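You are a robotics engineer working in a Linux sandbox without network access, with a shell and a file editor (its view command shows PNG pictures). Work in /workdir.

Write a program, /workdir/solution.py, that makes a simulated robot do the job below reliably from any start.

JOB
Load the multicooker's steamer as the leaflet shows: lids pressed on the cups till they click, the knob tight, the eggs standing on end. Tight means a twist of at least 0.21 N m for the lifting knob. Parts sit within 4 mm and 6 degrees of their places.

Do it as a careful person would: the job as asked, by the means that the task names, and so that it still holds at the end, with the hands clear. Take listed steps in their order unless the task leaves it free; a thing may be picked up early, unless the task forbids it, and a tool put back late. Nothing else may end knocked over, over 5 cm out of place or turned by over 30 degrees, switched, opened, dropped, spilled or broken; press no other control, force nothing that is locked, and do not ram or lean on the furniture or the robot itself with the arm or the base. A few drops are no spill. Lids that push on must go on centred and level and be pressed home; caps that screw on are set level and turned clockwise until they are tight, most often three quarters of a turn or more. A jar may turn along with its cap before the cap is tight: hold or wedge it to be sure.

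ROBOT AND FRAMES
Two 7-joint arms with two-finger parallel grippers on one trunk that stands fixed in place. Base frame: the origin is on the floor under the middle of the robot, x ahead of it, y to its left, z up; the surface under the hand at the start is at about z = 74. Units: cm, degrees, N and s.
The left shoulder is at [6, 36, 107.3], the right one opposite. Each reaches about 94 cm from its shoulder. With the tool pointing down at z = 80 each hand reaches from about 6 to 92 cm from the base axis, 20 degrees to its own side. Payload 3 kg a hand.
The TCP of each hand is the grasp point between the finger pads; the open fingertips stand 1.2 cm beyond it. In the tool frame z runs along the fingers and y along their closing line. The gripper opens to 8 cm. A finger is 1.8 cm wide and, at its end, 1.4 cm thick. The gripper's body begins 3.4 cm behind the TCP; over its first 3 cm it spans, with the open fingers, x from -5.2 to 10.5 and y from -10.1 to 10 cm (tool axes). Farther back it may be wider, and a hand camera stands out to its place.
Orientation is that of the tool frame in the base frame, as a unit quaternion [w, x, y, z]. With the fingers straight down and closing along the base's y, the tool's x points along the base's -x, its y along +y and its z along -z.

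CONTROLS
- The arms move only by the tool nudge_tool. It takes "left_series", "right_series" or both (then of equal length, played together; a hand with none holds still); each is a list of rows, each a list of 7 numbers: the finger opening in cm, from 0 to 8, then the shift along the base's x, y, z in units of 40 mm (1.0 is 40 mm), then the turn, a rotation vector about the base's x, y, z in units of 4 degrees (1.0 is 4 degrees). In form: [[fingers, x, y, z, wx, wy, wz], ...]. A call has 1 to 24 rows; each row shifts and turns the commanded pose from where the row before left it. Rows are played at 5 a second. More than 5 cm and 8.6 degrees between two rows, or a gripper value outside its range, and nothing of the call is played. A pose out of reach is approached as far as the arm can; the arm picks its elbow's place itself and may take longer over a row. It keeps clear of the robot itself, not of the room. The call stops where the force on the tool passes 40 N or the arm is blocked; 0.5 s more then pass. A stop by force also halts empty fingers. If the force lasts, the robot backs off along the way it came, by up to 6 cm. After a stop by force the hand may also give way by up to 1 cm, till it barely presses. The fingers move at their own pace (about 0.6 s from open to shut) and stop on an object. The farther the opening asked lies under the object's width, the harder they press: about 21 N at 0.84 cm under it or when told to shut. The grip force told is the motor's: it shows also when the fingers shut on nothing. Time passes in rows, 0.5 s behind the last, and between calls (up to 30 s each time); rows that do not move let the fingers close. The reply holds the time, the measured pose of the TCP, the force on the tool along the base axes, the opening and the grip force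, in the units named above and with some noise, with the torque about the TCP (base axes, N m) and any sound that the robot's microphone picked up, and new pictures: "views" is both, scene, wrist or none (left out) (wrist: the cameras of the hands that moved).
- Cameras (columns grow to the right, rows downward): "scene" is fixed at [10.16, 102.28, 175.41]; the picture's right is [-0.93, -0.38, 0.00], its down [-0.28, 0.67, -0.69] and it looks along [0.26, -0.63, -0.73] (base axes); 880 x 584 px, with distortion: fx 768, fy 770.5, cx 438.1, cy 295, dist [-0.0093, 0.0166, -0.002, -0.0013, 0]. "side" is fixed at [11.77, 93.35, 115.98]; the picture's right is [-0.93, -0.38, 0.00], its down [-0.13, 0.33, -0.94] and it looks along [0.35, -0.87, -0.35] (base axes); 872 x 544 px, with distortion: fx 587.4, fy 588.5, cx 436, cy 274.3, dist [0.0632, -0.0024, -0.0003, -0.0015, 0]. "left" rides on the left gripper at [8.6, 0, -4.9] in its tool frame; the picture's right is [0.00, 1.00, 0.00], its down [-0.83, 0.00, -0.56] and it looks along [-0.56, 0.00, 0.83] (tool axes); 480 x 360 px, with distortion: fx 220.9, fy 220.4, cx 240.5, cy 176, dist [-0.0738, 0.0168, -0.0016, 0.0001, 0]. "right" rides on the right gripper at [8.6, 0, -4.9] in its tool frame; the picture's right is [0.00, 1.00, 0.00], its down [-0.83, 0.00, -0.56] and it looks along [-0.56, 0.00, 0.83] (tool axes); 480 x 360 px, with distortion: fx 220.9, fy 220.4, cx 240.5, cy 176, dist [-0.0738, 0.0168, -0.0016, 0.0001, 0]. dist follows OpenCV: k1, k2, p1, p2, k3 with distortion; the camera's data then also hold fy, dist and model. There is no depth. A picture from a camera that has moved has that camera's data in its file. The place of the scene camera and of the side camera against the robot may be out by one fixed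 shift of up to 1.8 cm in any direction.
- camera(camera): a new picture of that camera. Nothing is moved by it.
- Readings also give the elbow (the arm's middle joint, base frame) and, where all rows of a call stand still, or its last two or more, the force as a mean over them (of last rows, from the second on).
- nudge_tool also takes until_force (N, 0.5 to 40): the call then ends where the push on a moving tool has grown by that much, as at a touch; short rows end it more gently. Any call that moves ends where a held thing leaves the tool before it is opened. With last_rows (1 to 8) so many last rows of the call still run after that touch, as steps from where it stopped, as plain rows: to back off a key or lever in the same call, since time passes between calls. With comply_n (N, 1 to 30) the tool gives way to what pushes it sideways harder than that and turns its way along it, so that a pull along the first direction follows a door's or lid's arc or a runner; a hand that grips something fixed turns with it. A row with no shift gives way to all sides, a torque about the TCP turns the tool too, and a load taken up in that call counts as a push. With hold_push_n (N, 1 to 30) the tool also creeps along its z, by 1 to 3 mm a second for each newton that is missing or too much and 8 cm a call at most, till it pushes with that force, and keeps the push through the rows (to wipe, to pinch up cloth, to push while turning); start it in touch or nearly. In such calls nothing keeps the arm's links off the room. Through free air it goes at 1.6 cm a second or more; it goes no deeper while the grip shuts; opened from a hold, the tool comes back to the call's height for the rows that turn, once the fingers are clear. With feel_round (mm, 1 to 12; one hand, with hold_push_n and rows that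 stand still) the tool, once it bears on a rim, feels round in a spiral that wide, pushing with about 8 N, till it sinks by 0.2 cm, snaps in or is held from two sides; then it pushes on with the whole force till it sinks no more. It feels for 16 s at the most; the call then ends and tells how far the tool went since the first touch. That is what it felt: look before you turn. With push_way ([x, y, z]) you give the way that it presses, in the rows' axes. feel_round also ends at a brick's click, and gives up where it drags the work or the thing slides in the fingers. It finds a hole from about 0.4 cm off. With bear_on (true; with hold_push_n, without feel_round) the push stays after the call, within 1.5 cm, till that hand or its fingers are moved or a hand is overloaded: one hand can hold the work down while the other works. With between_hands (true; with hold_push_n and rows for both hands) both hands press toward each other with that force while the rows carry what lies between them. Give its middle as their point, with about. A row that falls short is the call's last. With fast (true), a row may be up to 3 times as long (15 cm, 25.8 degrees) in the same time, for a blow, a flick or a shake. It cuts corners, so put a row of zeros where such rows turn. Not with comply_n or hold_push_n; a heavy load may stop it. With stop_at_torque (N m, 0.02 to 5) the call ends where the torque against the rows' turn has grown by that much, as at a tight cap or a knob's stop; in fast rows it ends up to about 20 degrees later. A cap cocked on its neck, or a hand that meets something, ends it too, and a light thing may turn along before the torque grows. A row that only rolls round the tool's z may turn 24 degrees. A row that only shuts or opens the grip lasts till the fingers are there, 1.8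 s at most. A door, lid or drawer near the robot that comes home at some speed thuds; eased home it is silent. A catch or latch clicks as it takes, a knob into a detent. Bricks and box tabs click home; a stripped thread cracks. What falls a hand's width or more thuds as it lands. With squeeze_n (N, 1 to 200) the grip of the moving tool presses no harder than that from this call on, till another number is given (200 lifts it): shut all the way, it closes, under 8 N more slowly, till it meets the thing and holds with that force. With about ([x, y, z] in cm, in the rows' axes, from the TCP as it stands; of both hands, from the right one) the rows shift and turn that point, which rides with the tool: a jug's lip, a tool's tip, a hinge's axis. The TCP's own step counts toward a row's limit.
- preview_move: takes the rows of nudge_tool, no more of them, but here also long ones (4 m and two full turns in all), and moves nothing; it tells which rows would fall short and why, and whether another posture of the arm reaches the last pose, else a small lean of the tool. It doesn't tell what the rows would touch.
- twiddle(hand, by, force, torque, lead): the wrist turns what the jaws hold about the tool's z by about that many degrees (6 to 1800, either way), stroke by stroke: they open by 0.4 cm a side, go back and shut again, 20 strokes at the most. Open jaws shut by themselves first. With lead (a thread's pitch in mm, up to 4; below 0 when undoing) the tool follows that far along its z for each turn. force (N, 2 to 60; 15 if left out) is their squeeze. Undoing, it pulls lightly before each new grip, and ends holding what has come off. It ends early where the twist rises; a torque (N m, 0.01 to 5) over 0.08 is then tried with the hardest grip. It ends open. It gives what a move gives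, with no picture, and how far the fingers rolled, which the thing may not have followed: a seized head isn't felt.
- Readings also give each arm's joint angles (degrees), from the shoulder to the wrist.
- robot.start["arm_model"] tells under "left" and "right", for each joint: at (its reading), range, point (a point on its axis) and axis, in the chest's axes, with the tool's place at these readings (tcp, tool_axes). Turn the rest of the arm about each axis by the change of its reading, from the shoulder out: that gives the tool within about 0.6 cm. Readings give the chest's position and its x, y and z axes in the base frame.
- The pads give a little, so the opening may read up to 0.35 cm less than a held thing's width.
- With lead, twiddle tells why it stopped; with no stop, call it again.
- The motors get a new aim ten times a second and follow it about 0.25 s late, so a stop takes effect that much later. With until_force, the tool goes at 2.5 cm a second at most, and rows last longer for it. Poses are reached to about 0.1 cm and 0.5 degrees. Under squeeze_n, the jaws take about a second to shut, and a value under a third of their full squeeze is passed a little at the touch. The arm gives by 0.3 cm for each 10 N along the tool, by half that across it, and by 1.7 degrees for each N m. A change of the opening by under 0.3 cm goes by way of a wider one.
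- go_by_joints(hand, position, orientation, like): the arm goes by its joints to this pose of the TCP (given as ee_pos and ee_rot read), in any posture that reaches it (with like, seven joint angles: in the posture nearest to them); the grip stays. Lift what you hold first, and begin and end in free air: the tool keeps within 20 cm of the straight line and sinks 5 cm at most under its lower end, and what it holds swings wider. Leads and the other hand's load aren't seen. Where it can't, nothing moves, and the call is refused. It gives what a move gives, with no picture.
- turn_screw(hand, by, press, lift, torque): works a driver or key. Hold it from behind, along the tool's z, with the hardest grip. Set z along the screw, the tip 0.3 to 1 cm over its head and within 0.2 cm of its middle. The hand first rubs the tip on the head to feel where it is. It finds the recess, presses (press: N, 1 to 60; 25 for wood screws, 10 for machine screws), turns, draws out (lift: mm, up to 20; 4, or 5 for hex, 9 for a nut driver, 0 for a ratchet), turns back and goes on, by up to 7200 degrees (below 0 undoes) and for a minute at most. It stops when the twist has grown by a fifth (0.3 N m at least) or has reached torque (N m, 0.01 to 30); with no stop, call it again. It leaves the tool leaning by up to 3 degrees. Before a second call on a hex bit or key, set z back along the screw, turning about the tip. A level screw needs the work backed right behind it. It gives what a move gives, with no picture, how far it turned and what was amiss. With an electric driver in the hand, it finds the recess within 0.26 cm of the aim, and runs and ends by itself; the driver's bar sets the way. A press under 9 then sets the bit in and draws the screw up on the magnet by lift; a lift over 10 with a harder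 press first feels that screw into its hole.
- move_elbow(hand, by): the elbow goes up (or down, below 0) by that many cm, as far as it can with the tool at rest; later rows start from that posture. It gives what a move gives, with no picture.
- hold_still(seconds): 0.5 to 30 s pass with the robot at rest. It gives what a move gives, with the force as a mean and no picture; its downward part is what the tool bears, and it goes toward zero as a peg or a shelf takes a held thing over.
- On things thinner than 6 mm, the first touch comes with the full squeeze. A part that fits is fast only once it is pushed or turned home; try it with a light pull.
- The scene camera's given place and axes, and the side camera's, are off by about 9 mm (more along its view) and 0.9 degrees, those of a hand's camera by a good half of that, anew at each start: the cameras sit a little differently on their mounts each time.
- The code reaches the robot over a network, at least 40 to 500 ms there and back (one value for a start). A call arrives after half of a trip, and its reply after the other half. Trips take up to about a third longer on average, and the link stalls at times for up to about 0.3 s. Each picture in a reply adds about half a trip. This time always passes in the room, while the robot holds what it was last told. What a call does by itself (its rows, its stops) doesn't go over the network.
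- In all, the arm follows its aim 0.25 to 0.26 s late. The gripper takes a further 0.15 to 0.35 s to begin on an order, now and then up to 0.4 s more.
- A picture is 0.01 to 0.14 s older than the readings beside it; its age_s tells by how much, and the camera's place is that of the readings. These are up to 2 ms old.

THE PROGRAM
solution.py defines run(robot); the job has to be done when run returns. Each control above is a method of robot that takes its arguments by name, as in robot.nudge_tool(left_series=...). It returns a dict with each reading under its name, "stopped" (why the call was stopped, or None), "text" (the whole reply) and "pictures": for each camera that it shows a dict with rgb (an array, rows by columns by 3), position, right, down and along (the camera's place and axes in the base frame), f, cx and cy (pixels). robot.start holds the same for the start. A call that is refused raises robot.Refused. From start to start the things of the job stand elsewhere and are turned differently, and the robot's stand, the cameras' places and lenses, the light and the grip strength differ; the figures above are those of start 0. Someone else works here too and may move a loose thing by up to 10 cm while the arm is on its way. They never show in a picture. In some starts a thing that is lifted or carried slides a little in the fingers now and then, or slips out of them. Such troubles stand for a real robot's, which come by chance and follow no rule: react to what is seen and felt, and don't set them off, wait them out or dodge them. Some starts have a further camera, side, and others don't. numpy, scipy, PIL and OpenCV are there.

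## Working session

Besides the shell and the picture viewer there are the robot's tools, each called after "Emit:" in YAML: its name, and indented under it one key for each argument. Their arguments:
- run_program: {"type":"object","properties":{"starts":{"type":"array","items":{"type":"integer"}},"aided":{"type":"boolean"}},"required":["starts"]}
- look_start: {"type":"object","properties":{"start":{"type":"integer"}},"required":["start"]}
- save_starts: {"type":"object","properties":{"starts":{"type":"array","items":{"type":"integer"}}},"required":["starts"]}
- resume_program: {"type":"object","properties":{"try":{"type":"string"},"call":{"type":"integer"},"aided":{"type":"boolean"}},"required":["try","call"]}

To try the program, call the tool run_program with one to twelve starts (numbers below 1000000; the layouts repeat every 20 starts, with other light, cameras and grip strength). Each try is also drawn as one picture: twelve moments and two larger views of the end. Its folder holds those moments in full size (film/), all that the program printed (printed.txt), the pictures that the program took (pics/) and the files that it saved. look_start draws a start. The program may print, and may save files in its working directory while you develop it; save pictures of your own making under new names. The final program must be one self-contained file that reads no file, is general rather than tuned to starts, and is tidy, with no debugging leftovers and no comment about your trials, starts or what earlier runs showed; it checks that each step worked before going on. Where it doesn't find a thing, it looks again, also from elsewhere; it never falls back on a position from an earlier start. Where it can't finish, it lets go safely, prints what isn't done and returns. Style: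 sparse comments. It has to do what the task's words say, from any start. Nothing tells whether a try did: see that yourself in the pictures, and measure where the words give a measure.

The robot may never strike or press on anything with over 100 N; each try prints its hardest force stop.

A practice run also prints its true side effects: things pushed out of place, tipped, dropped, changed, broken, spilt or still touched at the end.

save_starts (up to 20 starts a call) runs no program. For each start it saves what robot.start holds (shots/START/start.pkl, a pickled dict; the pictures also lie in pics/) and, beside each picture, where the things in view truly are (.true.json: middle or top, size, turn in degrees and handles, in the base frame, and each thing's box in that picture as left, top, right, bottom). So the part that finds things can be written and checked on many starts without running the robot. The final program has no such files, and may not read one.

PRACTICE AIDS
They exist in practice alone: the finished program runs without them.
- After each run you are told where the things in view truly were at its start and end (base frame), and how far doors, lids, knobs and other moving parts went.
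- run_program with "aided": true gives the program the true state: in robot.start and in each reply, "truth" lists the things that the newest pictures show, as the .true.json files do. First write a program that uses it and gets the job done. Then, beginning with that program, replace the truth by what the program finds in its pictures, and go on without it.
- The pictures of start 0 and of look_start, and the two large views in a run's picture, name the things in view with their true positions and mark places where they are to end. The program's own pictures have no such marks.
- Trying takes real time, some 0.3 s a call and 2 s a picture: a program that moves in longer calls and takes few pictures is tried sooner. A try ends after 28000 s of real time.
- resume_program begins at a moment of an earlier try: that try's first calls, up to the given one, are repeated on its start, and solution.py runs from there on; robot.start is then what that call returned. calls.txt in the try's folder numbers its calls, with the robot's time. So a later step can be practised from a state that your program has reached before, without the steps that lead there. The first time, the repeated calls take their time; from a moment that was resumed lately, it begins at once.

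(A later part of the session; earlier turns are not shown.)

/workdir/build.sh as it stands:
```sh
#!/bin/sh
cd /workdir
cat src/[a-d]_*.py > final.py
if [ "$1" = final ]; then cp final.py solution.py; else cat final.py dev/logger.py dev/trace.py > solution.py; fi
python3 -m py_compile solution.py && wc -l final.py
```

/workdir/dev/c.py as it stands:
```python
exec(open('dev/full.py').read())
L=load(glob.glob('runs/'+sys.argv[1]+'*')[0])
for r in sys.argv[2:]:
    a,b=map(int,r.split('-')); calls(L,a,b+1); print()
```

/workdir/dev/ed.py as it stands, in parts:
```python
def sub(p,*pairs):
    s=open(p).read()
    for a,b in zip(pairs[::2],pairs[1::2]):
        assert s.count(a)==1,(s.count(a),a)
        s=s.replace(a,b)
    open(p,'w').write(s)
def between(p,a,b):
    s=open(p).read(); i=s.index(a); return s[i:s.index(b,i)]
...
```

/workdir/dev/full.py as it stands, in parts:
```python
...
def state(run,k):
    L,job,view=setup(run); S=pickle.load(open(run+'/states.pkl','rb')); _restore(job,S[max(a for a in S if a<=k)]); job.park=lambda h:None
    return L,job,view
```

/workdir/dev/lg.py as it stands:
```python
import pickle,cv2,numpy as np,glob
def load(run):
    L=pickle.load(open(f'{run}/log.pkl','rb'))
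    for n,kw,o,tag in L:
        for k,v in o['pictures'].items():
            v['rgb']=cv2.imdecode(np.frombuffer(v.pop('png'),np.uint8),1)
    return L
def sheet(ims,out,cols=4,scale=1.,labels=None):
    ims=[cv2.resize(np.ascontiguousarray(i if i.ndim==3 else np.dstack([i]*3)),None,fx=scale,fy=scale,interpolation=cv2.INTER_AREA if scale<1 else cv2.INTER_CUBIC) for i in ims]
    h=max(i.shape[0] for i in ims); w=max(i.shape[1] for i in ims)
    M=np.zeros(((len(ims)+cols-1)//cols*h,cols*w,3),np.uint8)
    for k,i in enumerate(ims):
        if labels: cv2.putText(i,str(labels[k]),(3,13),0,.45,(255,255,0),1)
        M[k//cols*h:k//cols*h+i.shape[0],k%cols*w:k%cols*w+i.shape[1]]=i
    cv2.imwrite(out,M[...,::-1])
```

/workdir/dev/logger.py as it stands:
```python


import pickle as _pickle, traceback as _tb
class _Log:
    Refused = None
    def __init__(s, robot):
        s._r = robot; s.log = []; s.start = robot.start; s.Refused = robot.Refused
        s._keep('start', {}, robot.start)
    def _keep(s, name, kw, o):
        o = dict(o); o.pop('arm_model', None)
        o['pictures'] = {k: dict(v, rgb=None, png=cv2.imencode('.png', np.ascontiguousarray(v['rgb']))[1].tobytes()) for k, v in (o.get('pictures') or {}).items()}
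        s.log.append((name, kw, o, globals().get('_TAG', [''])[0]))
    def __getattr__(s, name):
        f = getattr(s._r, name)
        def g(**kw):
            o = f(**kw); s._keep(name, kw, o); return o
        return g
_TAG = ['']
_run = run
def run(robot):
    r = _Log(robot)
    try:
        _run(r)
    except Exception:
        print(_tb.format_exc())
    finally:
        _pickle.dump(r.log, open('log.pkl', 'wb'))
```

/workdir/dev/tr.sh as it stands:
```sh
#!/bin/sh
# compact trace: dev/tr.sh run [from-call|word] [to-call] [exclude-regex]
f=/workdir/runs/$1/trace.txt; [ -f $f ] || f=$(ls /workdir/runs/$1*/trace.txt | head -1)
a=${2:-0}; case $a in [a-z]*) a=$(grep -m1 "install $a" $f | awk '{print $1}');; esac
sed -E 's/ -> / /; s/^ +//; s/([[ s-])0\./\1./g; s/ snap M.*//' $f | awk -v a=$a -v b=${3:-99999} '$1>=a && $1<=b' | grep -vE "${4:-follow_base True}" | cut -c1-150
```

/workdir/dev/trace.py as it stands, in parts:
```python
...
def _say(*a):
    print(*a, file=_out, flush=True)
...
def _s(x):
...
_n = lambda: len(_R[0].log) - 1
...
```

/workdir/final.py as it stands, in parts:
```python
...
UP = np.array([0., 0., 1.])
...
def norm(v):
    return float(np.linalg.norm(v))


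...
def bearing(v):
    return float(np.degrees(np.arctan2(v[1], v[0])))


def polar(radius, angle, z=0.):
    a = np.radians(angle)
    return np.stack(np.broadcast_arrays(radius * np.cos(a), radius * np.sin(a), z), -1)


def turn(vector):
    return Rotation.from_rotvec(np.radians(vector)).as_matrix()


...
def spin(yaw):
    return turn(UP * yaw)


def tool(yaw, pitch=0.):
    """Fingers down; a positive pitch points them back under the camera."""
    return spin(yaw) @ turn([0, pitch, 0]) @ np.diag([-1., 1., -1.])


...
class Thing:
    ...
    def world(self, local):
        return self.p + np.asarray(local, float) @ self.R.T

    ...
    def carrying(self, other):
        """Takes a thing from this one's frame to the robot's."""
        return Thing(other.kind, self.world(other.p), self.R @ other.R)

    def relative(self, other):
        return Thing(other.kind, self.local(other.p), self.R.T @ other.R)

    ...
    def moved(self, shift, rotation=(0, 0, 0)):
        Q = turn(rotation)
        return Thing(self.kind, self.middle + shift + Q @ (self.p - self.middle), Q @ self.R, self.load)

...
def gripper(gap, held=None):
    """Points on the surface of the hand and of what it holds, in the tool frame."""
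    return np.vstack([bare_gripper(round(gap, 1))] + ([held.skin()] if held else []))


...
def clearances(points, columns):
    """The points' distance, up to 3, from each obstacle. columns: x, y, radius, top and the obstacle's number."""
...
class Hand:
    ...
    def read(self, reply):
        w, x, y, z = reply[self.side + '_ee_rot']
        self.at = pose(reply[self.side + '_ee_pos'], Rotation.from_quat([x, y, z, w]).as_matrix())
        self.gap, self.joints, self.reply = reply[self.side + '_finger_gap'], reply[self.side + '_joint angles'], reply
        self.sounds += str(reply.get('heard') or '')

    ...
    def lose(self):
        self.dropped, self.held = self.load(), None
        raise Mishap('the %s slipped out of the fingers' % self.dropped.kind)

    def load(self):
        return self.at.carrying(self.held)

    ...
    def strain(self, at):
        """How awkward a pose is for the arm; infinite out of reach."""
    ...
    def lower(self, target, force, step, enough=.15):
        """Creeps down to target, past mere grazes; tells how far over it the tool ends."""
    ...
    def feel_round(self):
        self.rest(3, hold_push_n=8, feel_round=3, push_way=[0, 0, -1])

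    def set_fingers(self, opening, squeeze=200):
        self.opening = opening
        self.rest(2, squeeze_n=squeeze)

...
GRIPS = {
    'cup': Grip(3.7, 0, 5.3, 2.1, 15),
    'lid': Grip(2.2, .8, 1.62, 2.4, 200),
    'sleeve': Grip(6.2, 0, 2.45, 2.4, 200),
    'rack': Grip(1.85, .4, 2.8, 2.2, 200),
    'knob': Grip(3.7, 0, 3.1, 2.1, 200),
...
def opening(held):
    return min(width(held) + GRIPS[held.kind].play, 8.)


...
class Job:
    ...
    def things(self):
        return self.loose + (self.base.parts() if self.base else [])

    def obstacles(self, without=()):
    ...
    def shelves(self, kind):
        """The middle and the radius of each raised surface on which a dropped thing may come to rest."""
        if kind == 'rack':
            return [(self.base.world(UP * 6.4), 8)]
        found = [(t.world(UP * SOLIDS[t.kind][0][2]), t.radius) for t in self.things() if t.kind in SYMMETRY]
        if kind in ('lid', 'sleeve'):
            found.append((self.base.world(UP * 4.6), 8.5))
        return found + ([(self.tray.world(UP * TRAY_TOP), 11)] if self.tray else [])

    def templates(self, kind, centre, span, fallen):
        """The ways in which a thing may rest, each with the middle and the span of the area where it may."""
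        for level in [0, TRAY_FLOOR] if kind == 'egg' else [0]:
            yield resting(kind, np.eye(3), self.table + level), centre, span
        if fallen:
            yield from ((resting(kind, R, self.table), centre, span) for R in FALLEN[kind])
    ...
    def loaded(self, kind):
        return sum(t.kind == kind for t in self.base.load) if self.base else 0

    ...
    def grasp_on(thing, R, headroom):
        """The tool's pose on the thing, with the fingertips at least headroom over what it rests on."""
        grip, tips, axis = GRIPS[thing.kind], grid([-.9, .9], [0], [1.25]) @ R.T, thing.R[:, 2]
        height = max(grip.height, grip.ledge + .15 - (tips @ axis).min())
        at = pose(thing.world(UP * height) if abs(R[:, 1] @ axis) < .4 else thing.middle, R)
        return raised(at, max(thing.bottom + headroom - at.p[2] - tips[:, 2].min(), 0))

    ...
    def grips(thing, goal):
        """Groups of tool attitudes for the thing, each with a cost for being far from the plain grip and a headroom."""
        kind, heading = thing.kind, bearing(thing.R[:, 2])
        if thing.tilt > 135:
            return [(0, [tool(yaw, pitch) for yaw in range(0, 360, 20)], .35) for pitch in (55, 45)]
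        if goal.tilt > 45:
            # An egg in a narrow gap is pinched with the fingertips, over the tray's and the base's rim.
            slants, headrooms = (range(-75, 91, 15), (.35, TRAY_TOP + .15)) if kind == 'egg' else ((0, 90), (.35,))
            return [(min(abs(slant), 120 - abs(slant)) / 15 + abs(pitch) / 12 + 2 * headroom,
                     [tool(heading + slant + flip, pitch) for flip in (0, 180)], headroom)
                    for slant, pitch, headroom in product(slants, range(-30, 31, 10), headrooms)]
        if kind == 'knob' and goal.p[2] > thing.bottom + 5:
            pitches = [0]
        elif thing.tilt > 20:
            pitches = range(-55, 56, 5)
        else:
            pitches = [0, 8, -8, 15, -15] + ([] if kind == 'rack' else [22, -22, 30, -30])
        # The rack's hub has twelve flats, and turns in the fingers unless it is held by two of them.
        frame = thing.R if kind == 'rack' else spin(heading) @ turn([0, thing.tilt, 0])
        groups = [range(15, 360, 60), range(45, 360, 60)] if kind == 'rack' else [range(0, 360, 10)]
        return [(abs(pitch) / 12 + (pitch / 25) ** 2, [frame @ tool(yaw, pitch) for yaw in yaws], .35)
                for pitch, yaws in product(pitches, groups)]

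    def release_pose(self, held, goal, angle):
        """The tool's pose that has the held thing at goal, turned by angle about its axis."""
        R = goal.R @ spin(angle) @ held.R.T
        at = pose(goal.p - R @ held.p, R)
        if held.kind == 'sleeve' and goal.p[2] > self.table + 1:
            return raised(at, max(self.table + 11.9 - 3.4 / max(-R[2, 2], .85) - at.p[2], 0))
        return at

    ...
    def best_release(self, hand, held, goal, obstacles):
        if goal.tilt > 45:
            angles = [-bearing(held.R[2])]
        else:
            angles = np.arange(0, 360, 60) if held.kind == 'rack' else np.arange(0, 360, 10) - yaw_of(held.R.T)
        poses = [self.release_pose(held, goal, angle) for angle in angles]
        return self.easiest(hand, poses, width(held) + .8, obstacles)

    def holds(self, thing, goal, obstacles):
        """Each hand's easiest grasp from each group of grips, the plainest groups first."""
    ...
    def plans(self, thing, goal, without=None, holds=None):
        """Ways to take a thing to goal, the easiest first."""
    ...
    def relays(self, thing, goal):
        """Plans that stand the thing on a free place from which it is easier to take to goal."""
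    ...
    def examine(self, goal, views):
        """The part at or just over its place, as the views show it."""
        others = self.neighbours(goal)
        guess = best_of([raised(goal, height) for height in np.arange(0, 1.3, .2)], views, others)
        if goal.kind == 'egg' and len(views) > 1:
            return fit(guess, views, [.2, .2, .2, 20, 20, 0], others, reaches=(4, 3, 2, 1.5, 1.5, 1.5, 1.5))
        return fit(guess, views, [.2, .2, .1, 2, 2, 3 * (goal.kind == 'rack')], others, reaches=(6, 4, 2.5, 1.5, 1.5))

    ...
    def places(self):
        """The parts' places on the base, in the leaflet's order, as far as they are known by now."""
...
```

```bash
cd /workdir; cat > dev/t176.py <<'E'
exec(open('dev/full.py').read())
L,job,view=state('runs/037_start176',340)
place=job.places()[0]; goal=job.base.carrying(place)
views=[view(k) for k in range(352,369) if L[k][2].get('pictures')]
seen=job.examine(goal,views); print(_s(seen), seen.R[:,2], _s(goal))
old=min((t for t in job.loose if t.kind=='egg'),key=lambda t:norm(t.p-[58,-20.4,74.7])); job.loose.remove(old); job.vacated.append(old)
job.loose.append(seen)
print([_s(t) for t in job.loose])
ob=job.obstacles([seen])
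t=time.time()
H=list(job.holds(seen,goal,ob)); print(len(H),[(round(h.cost,1),h.hand.side,_s(h.grasp)) for h in H],time.time()-t)
print(_s(job.plans(seen,goal)))
for th in job.loose[:-1]: print(_s(th),_s(job.plans(th,goal))[:200])
for extra,group,hr in job.grips(seen,goal)[:1]:
    for R in group[::2]:
        at=job.grasp_on(seen,R,hr); gap=opening(at.relative(seen))
        print(_s(at),'%.1f'%gap,clearances(at.world(gripper(gap)),ob).round(1), clearances(at.world(gripper(5.2)),ob).min().round(2), [round(h.strain(at),1) for h in job.hands])
print([t.kind for t in job.things() if t is not seen])
E
python3 dev/t176.py
```

```text
egg[65.29 3.25 81.46] t11.6 s0.80 [-0.17 -0.11  0.98] egg[64.86 2.99 81.35]
['egg[51.17 -20.11 74.67] s0.90', 'egg[50.85 -26.91 74.67] s0.90', 'egg[48.28 -39.90 74.00] s0.82', 'egg[65.29 3.25 81.46] t11.6 s0.80']
0 [] 0.22290492057800293
[]
egg[51.17 -20.11 74.67] s0.90 [Plan(18.5 right egg grasp<51 -20 78 y-60 p-22> release<65 3 85 y81 p-22>), Plan(19.2 right egg grasp<51 -20 78 y-60 p-30> release<65 3 85 y81 p-30>), Plan(20.5 left egg grasp<51 -20 78 y40 p22> relea
egg[50.85 -26.91 74.67] s0.90 [Plan(18.5 right egg grasp<51 -27 78 y110 p-22> release<65 3 85 y81 p-22>), Plan(19.2 right egg grasp<51 -27 78 y110 p-30> release<65 3 85 y81 p-30>), Plan(23.2 left egg grasp<51 -27 78 y-140 p22> rel
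egg[48.28 -39.90 74.00] s0.82 [Plan(16.6 right egg grasp<48 -40 77 y80 p-22> release<65 3 85 y81 p-22>), Plan(17.1 right egg grasp<48 -40 77 y80 p-30> release<65 3 85 y81 p-30>), Plan(30.7 left egg grasp<48 -40 77 y130 p30> releas
<65 3 85 y-147 p12> 6.0 [3.  3.  3.  0.6 3.  3.  3.  3.  3.  3.  3.  3.  1.2 0.4 0.  1.  1.5 3.  3.  3. ] 0.0 [1.4, np.float64(3.6)]
<65 3 85 y-127 p11> 6.0 [3.  3.  3.  0.7 3.  3.  3.  3.  3.  3.  3.  3.  1.1 0.3 0.  2.3 2.4 3.  3.  3. ] 0.0 [0.9, inf]
<65 3 85 y-107 p9> 6.0 [3.  3.  3.  1.1 3.  3.  3.  3.  3.  2.7 3.  3.  1.  0.1 0.  3.  3.  3.  3.  3. ] 0.0 [0.6, inf]
<65 3 85 y-87 p6> 6.0 [3.  3.  3.  2.5 3.  3.  3.  3.  3.  2.6 3.  3.  2.  0.  0.2 2.9 3.  3.  3.  3. ] 0.0 [0.3, inf]
<65 3 85 y-67 p2> 6.0 [3.  3.  3.  3.  3.  3.  3.  3.  3.  2.6 3.  3.  3.  0.  0.8 2.2 3.  3.  3.  3. ] 0.0 [0.1, inf]
<65 3 85 y-46 p-2> 6.0 [3.  3.  3.  3.  3.  3.  3.  3.  3.  2.6 3.  3.  3.  0.  0.5 0.8 3.  3.  3.  3. ] 0.0 [0.0, np.float64(1.0)]
<65 3 85 y-26 p-6> 6.0 [3.  3.  3.  3.  3.  3.  3.  3.  3.  2.7 3.  3.  3.  0.  0.7 0.  3.  3.  3.  3. ] 0.0 [0.0, np.float64(0.6)]
<65 3 85 y-6 p-9> 6.0 [3.  3.  3.  2.9 3.  3.  3.  3.  3.  3.  3.  3.  3.  0.1 0.2 0.  1.9 3.  3.  3. ] 0.02 [0.1, np.float64(0.3)]
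<65 3 85 y14 p-11> 6.0 [3.  3.  3.  1.9 3.  3.  3.  3.  3.  3.  3.  3.  2.2 0.4 0.  0.  1.5 3.  3.  3. ] 0.0 [0.4, np.float64(0.1)]
<65 3 85 y33 p-12> 6.0 [3.  3.  3.  0.6 3.  3.  3.  3.  3.  3.  3.  3.  1.2 0.4 0.  1.  1.5 3.  3.  3. ] 0.0 [0.7, np.float64(0.0)]
<65 3 85 y53 p-11> 6.0 [3.  3.  3.  0.7 3.  3.  3.  3.  3.  3.  3.  3.  1.1 0.3 0.  2.3 2.4 3.  3.  3. ] 0.0 [1.1, np.float64(0.0)]
<65 3 85 y73 p-9> 6.0 [3.  3.  3.  1.1 3.  3.  3.  3.  3.  2.7 3.  3.  1.  0.1 0.  3.  3.  3.  3.  3. ] 0.0 [inf, np.float64(0.1)]
<65 3 85 y93 p-6> 6.0 [3.  3.  3.  2.5 3.  3.  3.  3.  3.  2.6 3.  3.  2.  0.  0.2 2.9 3.  3.  3.  3. ] 0.0 [inf, np.float64(0.3)]
<65 3 85 y113 p-2> 6.0 [3.  3.  3.  3.  3.  3.  3.  3.  3.  2.6 3.  3.  3.  0.  0.2 2.2 3.  3.  3.  3. ] 0.0 [inf, np.float64(0.6)]
<65 3 85 y134 p2> 6.0 [3.  3.  3.  3.  3.  3.  3.  3.  3.  2.6 3.  3.  3.  0.  0.1 0.8 3.  3.  3.  3. ] 0.0 [inf, np.float64(1.0)]
<65 3 85 y154 p6> 6.0 [3.  3.  3.  3.  3.  3.  3.  3.  3.  2.7 3.  3.  3.  0.  0.1 0.  3.  3.  3.  3. ] 0.0 [3.4, np.float64(1.5)]
<65 3 85 y174 p9> 6.0 [3.  3.  3.  2.9 3.  3.  3.  3.  3.  3.  3.  3.  3.  0.1 0.2 0.  1.9 3.  3.  3. ] 0.02 [2.7, np.float64(2.1)]
<65 3 85 y-166 p11> 6.0 [3.  3.  3.  1.9 3.  3.  3.  3.  3.  3.  3.  3.  2.2 0.4 0.  0.  1.5 3.  3.  3. ] 0.0 [2.0, np.float64(2.8)]
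['egg', 'egg', 'egg', 'base', 'cup', 'cup', 'cup', 'cup', 'lid', 'lid', 'lid', 'lid', 'sleeve', 'rack', 'knob', 'egg', 'egg']
```

```bash
cd /workdir; grep -n "RAISED" runs/037_start177/trace.txt | cut -c1-150; k=$(grep "egg slipped" runs/037_start177/trace.txt | awk '{print $1}' | head -1); echo $k; dev/tr.sh 037_start177 egg 380 | tail -32
```

```text
94: 214 pick RAISED Mishap('the rack is not between the fingers')
175:431 install RAISED Mishap('the egg could not be put in its place')

272 route Plan(4.0 right egg grasp<58 -13 78 y50 p0> release<60 13 85 y60 p0>)
274 spot egg[58.21 -12.97 74.69] s.83 ERR[.01 .03 .03] T0
281 pick egg[.01 .01 3.43] t179.7 gap 4.29
285 check_grip egg[-.00 .03 3.44] t179.7 ERR[.05 .07 .00] T0
289 seat True off[.03 -.02 -.04]  M-.03
292 examine 1v egg[59.53 13.10 81.36] t0.1 s.76 off[-.02 -.06 -.01] ERR[-.07 -.01 -.00] T0
300 examine 3v egg[59.55 13.10 81.36] t0.3 s.79 off[-.01 -.05 -.00] ERR[-.06 -.00 .00] T0
300 install egg 938s
301 route Plan(4.4 right egg grasp<65 -12 78 y90 p0> release<54 16 85 y120 p0>)
305 spot egg[64.95 -12.37 74.69] s.80 ERR[-.05 .03 .03] T0
313 pick egg[.06 .00 3.33] t179.7 gap 4.32
317 check_grip egg[.05 .02 3.43] t179.8 ERR[.00 .07 -.02] T3
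320 seat True off[-.01 .05 -.01]  M-.04
323 examine 1v egg[54.23 16.18 81.35] t0.3 s.82 off[.07 .01 -.02] ERR[.04 -.03 -.01] T3
331 examine 3v egg[54.12 16.21 81.39] t2.5 s.78 off[.07 .01 .02] ERR[.04 -.02 .03] T3
331 install egg 1013s
334 unwind right
335 route Plan(3.4 left egg grasp<64 -6 78 y-20 p0> release<60 7 85 y-60 p0>)
338 spot egg[64.44 -5.64 74.69] s.79 ERR[.04 -.04 .03] T0
342 pick egg[.05 -.00 3.36] t179.9 gap 4.33
347 route Plan(4.1 left egg grasp<58 -6 78 y-40 p8> release<60 7 85 y-50 p8>)
349 spot egg[57.61 -6.21 74.69] s.83 ERR[.01 -.01 .03] T0
353 pick egg[-.44 .02 3.43] t171.8 gap 4.28
356 check_grip egg[-.43 .03 3.41] t171.8 ERR[-.02 .05 .06] T0
359 seat True off[.01 .00 .01]  M0.04
362 examine 1v egg[59.58 6.91 81.39] t0.4 s.78 off[.02 .02 .02] ERR[.00 .01 .03] T0
369 examine 3v egg[59.56 6.91 81.35] t0.8 s.85 off[.03 .01 -.02] ERR[.00 -.00 -.01] T0
369 install egg 1111s
372 unwind left
373 route Plan(4.7 right egg grasp<59 -20 78 y30 p-8> release<49 13 85 y0 p-8>)
375 spot egg[58.77 -19.73 74.69] s.84 ERR[-.03 .07 .03] T0
379 pick egg[.49 .00 3.32] t171.8 gap 4.33
```

```bash
cd /workdir; cat >> dev/t176.py <<'E'
print()
for extra,group,hr in job.grips(seen,goal):
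    best=[]
    for R in group:
        at=job.grasp_on(seen,R,hr); gap=opening(at.relative(seen)); c=clearances(at.world(gripper(gap)),ob)
        best.append((c.min(),_s(at),c[[3,12,13,14,15,16]].round(2),[round(float(h.strain(at)),1) for h in job.hands]))
    for b in sorted(best,key=lambda b:-b[0])[:2]: print(round(extra,1),b)
E
python3 dev/t176.py | tail -19; python3 dev/c.py 037_start177 341-347 | cut -c1-250
```

```text
0.0 (np.float64(0.0), '<65 3 85 y-147 p12>', array([0.61, 1.17, 0.39, 0.  , 1.02, 1.49]), [1.4, 3.6])
0.0 (np.float64(0.0), '<65 3 85 y-137 p11>', array([0.67, 0.99, 0.35, 0.  , 1.74, 1.56]), [1.2, 4.0])
0.8 (np.float64(0.0), '<65 3 85 y-147 p20>', array([0.48, 1.18, 0.37, 0.  , 0.88, 1.72]), [1.4, 3.6])
0.8 (np.float64(0.0), '<65 3 85 y-137 p19>', array([0.67, 0.94, 0.35, 0.  , 1.6 , 2.11]), [1.2, 4.0])
0.8 (np.float64(0.0), '<65 3 85 y-147 p4>', array([0.76, 1.21, 0.35, 0.  , 1.17, 1.28]), [1.4, 3.6])
0.8 (np.float64(0.0), '<65 3 85 y-137 p3>', array([0.68, 1.08, 0.36, 0.  , 1.7 , 1.03]), [1.2, 4.0])
1.6 (np.float64(0.0), '<65 3 85 y-147 p27>', array([0.42, 1.24, 0.39, 0.  , 0.79, 1.98]), [1.4, 3.6])
1.6 (np.float64(0.0), '<65 3 85 y-137 p26>', array([0.62, 0.93, 0.32, 0.  , 1.51, 2.57]), [1.2, 4.2])
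1.6 (np.float64(0.0), '<65 3 85 y-147 p-3>', array([0.9 , 1.28, 0.3 , 0.  , 0.99, 0.99]), [1.4, 3.6])
1.6 (np.float64(0.0), '<65 3 85 y-137 p-4>', array([0.72, 1.18, 0.37, 0.  , 1.16, 0.62]), [1.2, 4.0])
2.6 (np.float64(0.0484554208054675), '<65 3 85 y24 p11>', array([1.24, 1.64, 0.51, 0.05, 0.34, 1.28]), [0.5, 0.1])
2.6 (np.float64(0.0), '<65 3 85 y-147 p34>', array([0.3 , 1.32, 0.42, 0.  , 0.71, 2.26]), [1.4, 3.7])
2.6 (np.float64(0.0484554208054675), '<65 3 85 y-156 p-11>', array([1.24, 1.64, 0.51, 0.05, 0.34, 1.28]), [1.7, 3.2])
2.6 (np.float64(0.0), '<65 3 85 y-147 p-10>', array([0.94, 1.38, 0.24, 0.  , 0.59, 0.59]), [1.4, 3.6])
3.9 (np.float64(0.08739863425611816), '<65 3 85 y24 p19>', array([1.14, 1.75, 0.42, 0.29, 0.09, 1.11]), [0.5, 0.7])
3.9 (np.float64(0.02085584437088528), '<65 3 85 y-117 p40>', array([0.95, 1.04, 0.02, 0.1 , 2.48, 3.  ]), [0.7, inf])
3.9 (np.float64(0.08739863425611816), '<65 3 85 y-156 p-19>', array([1.14, 1.75, 0.42, 0.29, 0.09, 1.11]), [1.7, 3.8])
3.9 (np.float64(0.02085584437088528), '<65 3 85 y63 p-40>', array([0.95, 1.04, 0.02, 0.1 , 2.48, 3.  ]), [1.3, 41.0])
341 1043s nudge l 1 g6.0 [0. 0. 0.] {'views': 'wrist'} -> [64.44 -5.67 78.05] y-20.0 gap 6.05 F [ 0.2   0.11 -0.1 ]  
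342 1046s nudge l 2 g0.0 [0. 0. 0.] {'squeeze_n': 10} -> [64.45 -5.67 78.05] y-20.0 gap 4.33 F [-0.02 -0.04  0.24]  
343 1051s nudge l 20 g0.0 [0.41 6.96 1.78] {} -> [64.87  1.33 79.91] y-42.3 gap 4.33 F [ 0.1 -0.3  0.2]  
344 1054s nudge l 17 g0.0 [-5.27  5.52  8.77] {} -> [64.64  1.36 88.05] y-42.5 gap 2.88 F [-0.2  0.1 -0.7] stopped in row 10 (left hand): the held thing left the tool; crash
345 1056s nudge l 2 g3.7 [0. 0. 0.] {'squeeze_n': 200} -> [64.67  1.35 88.02] y-42.5 gap 3.68 F [ 0.03 -0.24  0.16]  
346 1058s nudge l 5 g3.7 [0. 0. 7.] {} -> [64.63  1.37 95.06] y-42.5 gap 3.68 F [ 0.8  0.3 -0.5]  
347 preview_move every row is in reach
```

```bash
cd /workdir; cat dev/ed.py; cat > dev/lean.py <<'E'
exec(open('dev/full.py').read())
L,job,view=state('runs/037_start176',340)
old=min((t for t in job.loose if t.kind=='egg'),key=lambda t:norm(t.p-[58,-20.4,74.7])); job.loose.remove(old); job.vacated.append(old)
place=job.places()[0]; goal=job.base.carrying(place); rad=bearing(goal.p-job.base.p)
for full in (0,1):
    if full:
        job.base.load+=job.places()[1:]; job.vacated+=job.loose; job.loose=[]
    for tilt in (6,11,16,22,28,35,43):
        row=[]
        for h in range(0,360,30):
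            e=goal.moved(UP*.002*tilt,np.cross(UP,polar(tilt,rad+h))); job.loose.append(e)
            P=job.plans(e,goal); tag='d'
            if not P: P=sorted(job.relays(e,goal),key=lambda p:p.cost) if list(job.holds(e,goal,job.obstacles([e]))) else []; tag='r'
            row.append('%s%4.0f'%(tag,P[0].cost) if P else '   --'); job.loose.remove(e)
        print(full,'%2d'%tilt,' '.join(row),flush=True)
E
time python3 dev/lean.py
```

```text
def sub(p,*pairs):
    s=open(p).read()
    for a,b in zip(pairs[::2],pairs[1::2]):
        assert s.count(a)==1,(s.count(a),a)
        s=s.replace(a,b)
    open(p,'w').write(s)
def between(p,a,b):
    s=open(p).read(); i=s.index(a); return s[i:s.index(b,i)]
A,B,C,D='src/a_head.py','src/b_vision.py','src/c_motion.py','src/d_job.py'
0  6 d   4 d   6 d   7 d   7 d   5 d   5 d   5 d   7 d   7 d   7 d   5 d   4
0 11 d   6 d  13 d  12 d  11 d   8 d   6 d   7 d  11    -- d  18 d   7 d   4
0 16 d   7 d  19 d  18 d  14 d  10 d   6 d   8    --    -- d  16 d   7 d   4
0 22 d   9    -- d  15 d  17 d  13 d   8 d  10    --    -- d  19 d   7 d   5
0 28 d  11    -- d  16    -- d  16 d   9 d  13    --    -- d  23 d   7 d   5
0 35 d  12    -- d  16    -- d  19 d  11 d  16    --    --    -- d   7 d   7
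0 43 d  13    -- d  19    -- d  22 d  14    --    --    --    -- d   7 d   7
1  6 d  24 d  24 d  31    --    --    -- d  27    --    --    -- d  31 d  24
1 11 d  23 d  24 d  22 d  30    --    --    --    --    -- d  30 d  22 d  24
1 16 d  24 d  27 d  25 d  34    --    --    --    --    -- d  34 d  25 d  26
1 22 d  26    -- d  21 d  34    --    --    --    --    -- d  34 d  20    --
1 28 d  29    -- d  24    --    --    --    --    --    --    -- d  23    --
1 35 d  31    -- d  29    --    --    --    --    --    --    -- d  28    --
1 43 d  35    -- r  32    --    --    --    --    --    --    -- r  32    --
real	2m18.983s
user	2m17.692s
sys	0m0.153s
```

```bash
cd /workdir; python3 - <<'E'
exec(open('dev/ed.py').read())
old=between(D,"        # The rack's hub has twelve flats","    def release_pose")
new='''        if kind == 'rack':
            # The rack's hub has twelve flats, and turns in the fingers unless it is held by two of them.
            groups = [(0, thing.R, range(first, 360, 60), .35) for first in (15, 45)]
        else:
            # An egg that leans in a hole may be taken higher up and less squarely, to keep the fingertips off the rim.
            ways = [(0, 1, .35)] + [(3, 1, 2.6), (5, .5, 2.6)] * (kind == 'egg' and 1 < thing.tilt < 45)
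            groups = [(cost, spin(heading) @ turn([0, share * thing.tilt, 0]), range(0, 360, 10), headroom)
                      for cost, share, headroom in ways]
        return [(cost + abs(pitch) / 12 + (pitch / 25) ** 2, [frame @ tool(yaw, pitch) for yaw in yaws], headroom)
                for pitch, (cost, frame, yaws, headroom) in product(pitches, groups)]

'''
sub(D,old,new)
E
./build.sh; time python3 dev/lean.py
```

```text
1702 final.py
0  6 d   4 d   5 d   5 d   6 d   5 d   5 d   5 d   6 d   6 d   5 d   5 d   4
0 11 d   5 d   6 d   7 d   7 d   7 d   6 d   6 d   7 d   8 d   6 d   5 d   4
0 16 d   5 d   7 d   9 d   8 d   7 d   6 d   6 d   8 d   9 d   8 d   5 d   4
0 22 d   6 d   9 d  10 d   9 d   9 d   7 d   7 d   9 d  10 d   9 d   5 d   4
0 28 d   7 d  10 d  12 d  11 d  10 d   8 d   8 d  10 d  12 d  10 d   5 d   5
0 35 d   8 d  11 d  12 d  12 d  11 d   9 d   9 d  10 d  15 d  11 d   6 d   5
0 43 d   8 d  12 d  13 d  13 d  11 d  10 d  11 d  12 d  18 d  11 d   6 d   5
1  6 d  18 d  19 d  18 d  18 d  22 d  26 d  23 d  26 d  22 d  18 d  18 d  19
1 11 d  17 d  17 d  17 d  18 d  22 d  28 d  26 d  29 d  23 d  19 d  17 d  17
1 16 d  17 d  15 d  17 d  18 d  24    --    --    -- d  25 d  18 d  16 d  15
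1 22 d  16 d  15 d  16 d  18 d  27    --    --    -- d  26 d  18 d  15 d  14
1 28 d  15 d  15 d  15 d  20 d  27    --    --    -- d  25 d  19 d  14 d  13
1 35 d  14 d  14 d  14 d  22 d  27    --    --    -- d  23 d  21 d  13 d  13
1 43 d  15 d  13 d  15 d  21 d  32    --    --    -- d  23 d  20 d  13 d  13
real	5m20.752s
user	5m14.236s
sys	0m0.187s
```

```bash
cd /workdir; cat > /tmp/k.py <<'E'
exec(open('dev/full.py').read())
for run in sorted(glob.glob('runs/037*')):
    L=load(run)
    for k,(n,kw,o,t) in enumerate(L):
        if 'stop_at_torque' in kw:
            side='left' if 'left_series' in kw else 'right'
            print(run[-3:],k,'before',L[k-1][2][side+'_moment'][2],'after',o[side+'_moment'][2],(o['stopped'] or '')[:110], 'snaps',sum('snap' in str(o.get('heard')) for n,kw,o,t in L))
L=load('runs/037_start173'); last=None
for k,(n,kw,o,t) in enumerate(L):
    for T in o.get('truth') or []:
        if T['name']=='steamer base':
            c=np.r_[T['centre'][:2],T['yaw']/10]
            if last is None or norm(c-last)>.15: print(k,t,c); last=c
E
python3 /tmp/k.py; cat dev/drop3.py | head -50; grep -n -B3 -A14 "search lid" runs/037_start173/trace.txt | cut -c1-150
```

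```text
172 255 before -0.03 after -0.15 stopped in row 3 (left hand): the torque grew by the amount asked; the commanded pose is now the measured one snaps 4
173 302 before 0.0 after -0.22 stopped in row 3 (right hand): the torque grew by the amount asked; the commanded pose is now the measured one snaps 4
174 261 before 0.03 after -0.13 stopped in row 3 (right hand): the torque grew by the amount asked; the commanded pose is now the measured one snaps 4
175 249 before -0.01 after -0.14 stopped in row 3 (left hand): the torque grew by the amount asked; the commanded pose is now the measured one snaps 4
176 271 before -0.01 after -0.12 stopped in row 2 (right hand): the torque grew by the amount asked; the commanded pose is now the measured one snaps 4
177 268 before 0.02 after -0.27 stopped in row 3 (right hand): the torque grew by the amount asked; the commanded pose is now the measured one snaps 4
178 256 before 0.02 after -0.27 stopped in row 2 (right hand): the torque grew by the amount asked; the commanded pose is now the measured one snaps 4
179 265 before -0.06 after -0.12 stopped in row 2 (right hand): the torque grew by the amount asked; the commanded pose is now the measured one snaps 4
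0  [33.5 -7.4 -9.3]
291 feel_round [33.  -7.5 -9.5]
296 screw [32.9 -7.6 -9.7]


# dev only: lets things fall on purpose, to practise the recoveries
_DROP = {'cup': .4, 'lid': .4, 'sleeve': .6, 'rack': .3, 'knob': .8, 'egg': 0}
_rng = [None]; _drops = [0]; _armed = [False]; _job = [None]
_pick0 = Job.pick
def _pick(self, plan, wary):
    if _rng[0] is None: _rng[0] = np.random.default_rng(int(abs(self.robot.start['left_ee_pos'][0] * 1e4 + self.robot.start['right_ee_pos'][1] * 77700)))
    _armed[0] = False; _job[0] = self
    r = _pick0(self, plan, wary); kind = plan.thing.kind
    if r and _drops[0] < 5 and _rng[0].random() < _DROP[kind] and plan.thing.tilt < 45:
        _armed[0] = True
    return r
Job.pick = _pick
_follow0 = Hand.follow
def _follow(self, poses, **options):
    if not self.held or not _armed[0] or options: return _follow0(self, poses, **options)
    kind, job = self.held.kind, _job[0]
    ok = []
    for k, at in enumerate(poses):
        t = at.carrying(self.held); h = t.bottom - job.table
        if kind == 'egg':
            q = np.abs(job.tray.local(t.p)[:2]) - [10.3, 6.9]
            good = h < 2.55 and q.max() > 1 and all(p.carrying(self.held).bottom - job.table < 2.55 for p in poses[k:k + 4])
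        else:
            good = h > (6 if kind in ('knob', 'sleeve') else 2.5) and (kind not in ('cup', 'lid') or norm((t.p - job.base.p)[:2]) < 14)
        if good: ok.append(k)
    if len(ok) < 3: return _follow0(self, poses)
    k = int(_rng[0].choice(ok)); _armed[0] = False
    _drops[0] += 1; _DROP[kind] *= .6 if kind == 'egg' else .15
    if k > 14:
        _follow0(self, poses[:k - 14]); poses = poses[k - 14:]; k = 14
    poses = poses + [poses[-1]] * 8
    rows = self.rows(poses[:k + 7])
    for r in rows[k:k + 2]: r[0] = min(self.gap + .5, 8.)
    held, self.held = self.held, None
    self.call('nudge_tool', **{self.side + '_series': rows})
    self.held = held
    _say('%d FORCED DROP %s gap %.2f heard %s' % (_n(), _s(poses[k + 2].carrying(held)), self.gap, self.sounds))
    if self.gap < GRIPS[kind].width * .6: self.lose()
    return _follow0(self, poses[k + 7:])
Hand.follow = _follow
_places0 = Job.places
Job.places = lambda self: [p for p in _places0(self) if p.kind != 'egg']
78- 191 route -> Plan(8.5 left lid grasp<27 -33 76 y-80 p-8> release<29 -11 80 y-133 p-8>)
79-  194 spot -> lid[27.04 -32.98 74.01] s0.76 ERR[0.04 0.02 0.06] T0
80- 198 pick -> lid[0.39 -0.00 2.28] t172.1 gap 1.63
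81: 201 search lid, [ 27.88 -24.9   77.07]
82-  207 locate -> lid x1 lid[27.44 -30.71 74.01] s0.80 ERR[0.04 -0.01 0.06] T0 cpu4
83-  207 examine -> 2v lid[29.33 -11.14 78.12] t0.4 s0.33 off[0.06 0.04 0.01]
84-  214 locate -> lid x1 lid[27.43 -30.70 74.01] s0.78 ERR[0.03 -0.00 0.06] T0
85- 215 route -> Plan(6.5 left lid grasp<27 -31 76 y-80 p0> release<29 -11 80 y-113 p0>)
86-  217 spot -> lid[27.48 -30.70 74.01] s0.74 ERR[0.08 -0.00 0.06] T0
87- 221 pick -> lid[0.07 -0.00 2.28] t179.8 gap 1.60
88- 224 check_grip -> lid[0.08 0.01 2.25] t179.7 ERR[0.01 -0.07 0.00] T0
89- 224 follow_base -> True s0.46 ERR[-0.02 0.02 0.01] T0 y-0.1
90- 227 press_lid -> True off[0.03 -0.10 -0.08] snap M0.02
91- 230 follow_base -> True s0.46 ERR[-0.02 0.02 0.01] T0 y-0.1
92- 230 examine -> 1v lid[29.33 -11.13 78.04] t0.5 s0.73 off[0.04 -0.07 -0.08] ERR[0.03 -0.04 -0.01] T0
93-230 install sleeve 609s
94-  233 unwind -> left
95- 234 route -> Plan(2.1 right sleeve grasp<25 6 80 y80 p0> release<33 -7 83 y77 p0>)
```

```bash
cd /workdir; python3 dev/c.py 037_start173 286-303 | cut -c1-260; dev/tr.sh 037_start173 280 306; python3 - <<'E'
exec(open('dev/full.py').read())
L=load('runs/037_start173'); print(L[291][2]['text'][:900])
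E
```

```text
286 768s nudge r 22 g0.0 [-5.39 10.73  4.6 ] {} -> [33.43 -7.45 91.67] y57.0 gap 3.03 F [ 1.  -0.2  0.2]  
287 769s nudge r 1 g0.0 [0. 0. 0.] {'views': 'wrist'} -> [33.43 -7.46 91.66] y57.0 gap 3.03 F [ 0.25 -0.2   0.09]  
288 772s nudge r 4 g0.0 [ 0.03  0.06 -1.88] {'until_force': 8} -> [33.52 -7.38 89.75] y57.0 gap 3.03 F [-0.3 -1.4 -0.9]  
289 774s nudge r 15 g0.0 [-0.06 -0.02 -1.47] {'until_force': 3} -> [33.59 -7.44 89.29] y57.0 gap 3.03 F [-0.1  0.7  0.4] stopped in row 6 (right hand): the force on the tool changed 
290 775s nudge r 11 g0.0 [-0.13  0.04 -1.01] {'until_force': 3} -> [33.56 -7.43 89.26] y57.0 gap 3.03 F [-0.6  0.4  1.4] stopped in row 3 (right hand): the force on the tool changed 
291 793s nudge r 3 g0.0 [0. 0. 0.] {'hold_push_n': 8, 'feel_round': 3, 'push_way': [0, 0, -1]} -> [32.99 -7.57 88.95] y55.9 gap 3.03 F [-0.74  0.28  7.21]  
292 795s nudge r 8 g0.0 [0. 0. 0.] {'hold_push_n': 4, 'comply_n': 1, 'push_way': [0, 0, -1]} -> [32.98 -7.57 88.95] y55.9 gap 3.03 F [0.67 0.58 4.69]  
293 798s nudge r 9 g0.0 [0. 0. 0.] {'hold_push_n': 4, 'comply_n': 2, 'push_way': [0, 0, -1]} -> [33.   -7.49 88.95] y-16.2 gap 3.03 F [-1.9  3.4  3.1]  
294 800s nudge r 8 g0.0 [0. 0. 0.] {'hold_push_n': 4, 'comply_n': 1, 'push_way': [0, 0, 1]} -> [32.87 -7.55 88.95] y-16.2 gap 3.03 F [-0.19  0.45 -4.4 ]  
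295 802s nudge r 3 g0.0 [0. 0. 0.] {'hold_push_n': 1, 'push_way': [0, 0, -1]} -> [32.87 -7.54 88.94] y-16.2 gap 3.03 F [-1.   -0.37  1.52]  
296 871s twidd r 1 g0.0 [0 0 0] {'by': 1080, 'force': 15, 'lead': 1, 'torque': 0.26} -> [32.94 -7.58 88.7 ] y-97.5 gap 4.8 F [ 0.05  0.19 -0.73]  
297 940s twidd r 1 g0.0 [0 0 0] {'by': 1080, 'force': 15, 'lead': 1, 'torque': 0.26} -> [32.94 -7.65 88.34] y-99.1 gap 4.8 F [ 0.52  0.07 -0.79]  
298 981s twidd r 1 g0.0 [0 0 0] {'by': 1080, 'force': 15, 'lead': 1, 'torque': 0.26} -> [32.89 -7.52 88.29] y86.4 gap 4.85 F [-0.17 -0.19 -0.08] the twist at the wrist rose to the torque asked for 
299 982s nudge r 1 g4.8 [0. 0. 0.] {} -> [32.89 -7.52 88.29] y86.4 gap 4.85 F [ 0.31  0.05 -0.18]  
300 984s nudge r 5 g4.8 [0. 0. 0.] {} -> [32.9  -7.54 88.29] y57.0 gap 4.85 F [ 0.  -0.2  0.1]  
301 986s nudge r 2 g0.0 [0. 0. 0.] {'squeeze_n': 200} -> [32.92 -7.55 88.29] y57.2 gap 3.07 F [ 0.07 -0.4   0.56]  
302 987s nudge r 15 g0.0 [0. 0. 0.] {'stop_at_torque': 0.24} -> [32.93 -7.54 88.29] y56.5 gap 3.07 F [-0.1  0.6  0.8] stopped in row 3 (right hand): the torque grew by the amount 
303 989s nudge r 2 g3.9 [0. 0. 0.] {'squeeze_n': 200} -> [32.93 -7.54 88.29] y56.7 gap 3.88 F [ 0.08  0.03 -0.14]  

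283 pick knob[-.08 .00 3.70] t179.8 gap 3.04
287 check_grip knob[-.04 .01 3.87] t179.9
291 feel_round None
300 screw [(None, 980.0), (None, 900.0), ('the twist at the wrist rose to the torque asked for', 209.0)]
302 screw_on True off[-.53 -.14 .01]  M-.22
305 examine 1v knob[32.84 -7.61 84.44] t0.7 s.61 off[-.06 -.02 .03]
305 install egg 992s
306 route Plan(3.5 right egg grasp<57 -10 78 y60 p0> release<39 -5 85 y53 p0>)
clock: 792.8
left_ee_pos: [32.06, 57.98, 104.42]
left_ee_rot: [0.001, -0.339, 0.941, 0.0]
left_force: [0.3, 0.1, -0.5]
left_mean force: [0.02, 0.05, 0.02]
left_moment: [0.02, -0.03, 0.0]
left_finger_gap: 3.58
left_grasp_force: 0.0
left_joint angles: [-42.8, -36.0, 2.6, 156.8, 1.8, 59.1, -2.1]
left_elbow: [-2.34, 27.49, 137.48]
right_ee_pos: [32.99, -7.57, 88.95]
right_ee_rot: [0.002, -0.469, 0.883, 0.0]
right_force: [-3.8, 1.7, 9.1]
right_mean force: [-0.74, 0.28, 7.21]
right_moment: [0.03, 0.05, -0.06]
right_finger_gap: 3.03
right_grasp_force: 43.7
right_joint angles: [-9.9, -10.9, 60.1, 157.2, 19.2, 29.5, -23.1]
right_elbow: [5.47, -28.56, 139.17]
right joints allow a turn about the tool's z of: [170.0, -190.0]
the right tool went since the first touch: [-0.49, -0.11, -0.01]
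chest position: [-0.02, 0.01, 107.3]
chest axes: [[1.0, 0.0, 0.0002], [0.0, 1.0, 0.0], [-0.0002, 0.0, 1.0]]
```

```bash
cd /workdir; cat > dev/lean_sim.py <<'E'


# dev only: seats eggs crooked on purpose and lets the knob go on the stud, to practise the recoveries
_rng = [None]; _done = set(); _plain_grip = GRIPS['egg']
_places0 = Job.places
Job.places = lambda self: [p for p in _places0(self) if p.kind not in ('cup', 'lid')]
_attempt0 = Job.attempt
def _crooked(self, place): return place.kind == 'egg' and self.loaded('egg') in (1, 2, 4, 5) and self.loaded('egg') not in _done
def _attempt(self, place, wary):
    if _rng[0] is None: _rng[0] = np.random.default_rng(int(abs(self.robot.start['left_ee_pos'][0] * 1e4 + self.robot.start['right_ee_pos'][1] * 77700)))
    GRIPS['egg'] = _plain_grip._replace(height=3.9) if _crooked(self, place) else _plain_grip
    return _attempt0(self, place, wary)
Job.attempt = _attempt
_deliver0 = Job.deliver
def _deliver(self, hand, place):
    if _crooked(self, place):
        _done.add(self.loaded('egg'))
        for _ in range(60):
            t, h = _rng[0].uniform(9, 20), _rng[0].uniform(0, 360)
            held = hand.held.moved(0, polar(t, h))
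            cost, rel = self.best_release(hand, held, self.base.carrying(place), self.obstacles())
            if rel and cost < 14:
                hand.held = held; _say('%d FORCED LEAN %.0f %.0f' % (_n(), t, h)); break
    return _deliver0(self, hand, place)
Job.deliver = _deliver
_thread0 = Job.start_thread
def _thread(hand, at):
    if 'knob' not in _done:
        _done.add('knob')
        if hand.lower(at, 3, .1, .85) > .85: hand.feel_round()
        _say('%d FORCED KNOB RELEASE' % _n())
        hand.set_fingers(4.); hand.lose()
    return _thread0(hand, at)
Job.start_thread = staticmethod(_thread)
E
cat final.py dev/logger.py dev/trace.py dev/lean_sim.py > solution.py; python3 -m py_compile solution.py
```

```text
(no output)
```

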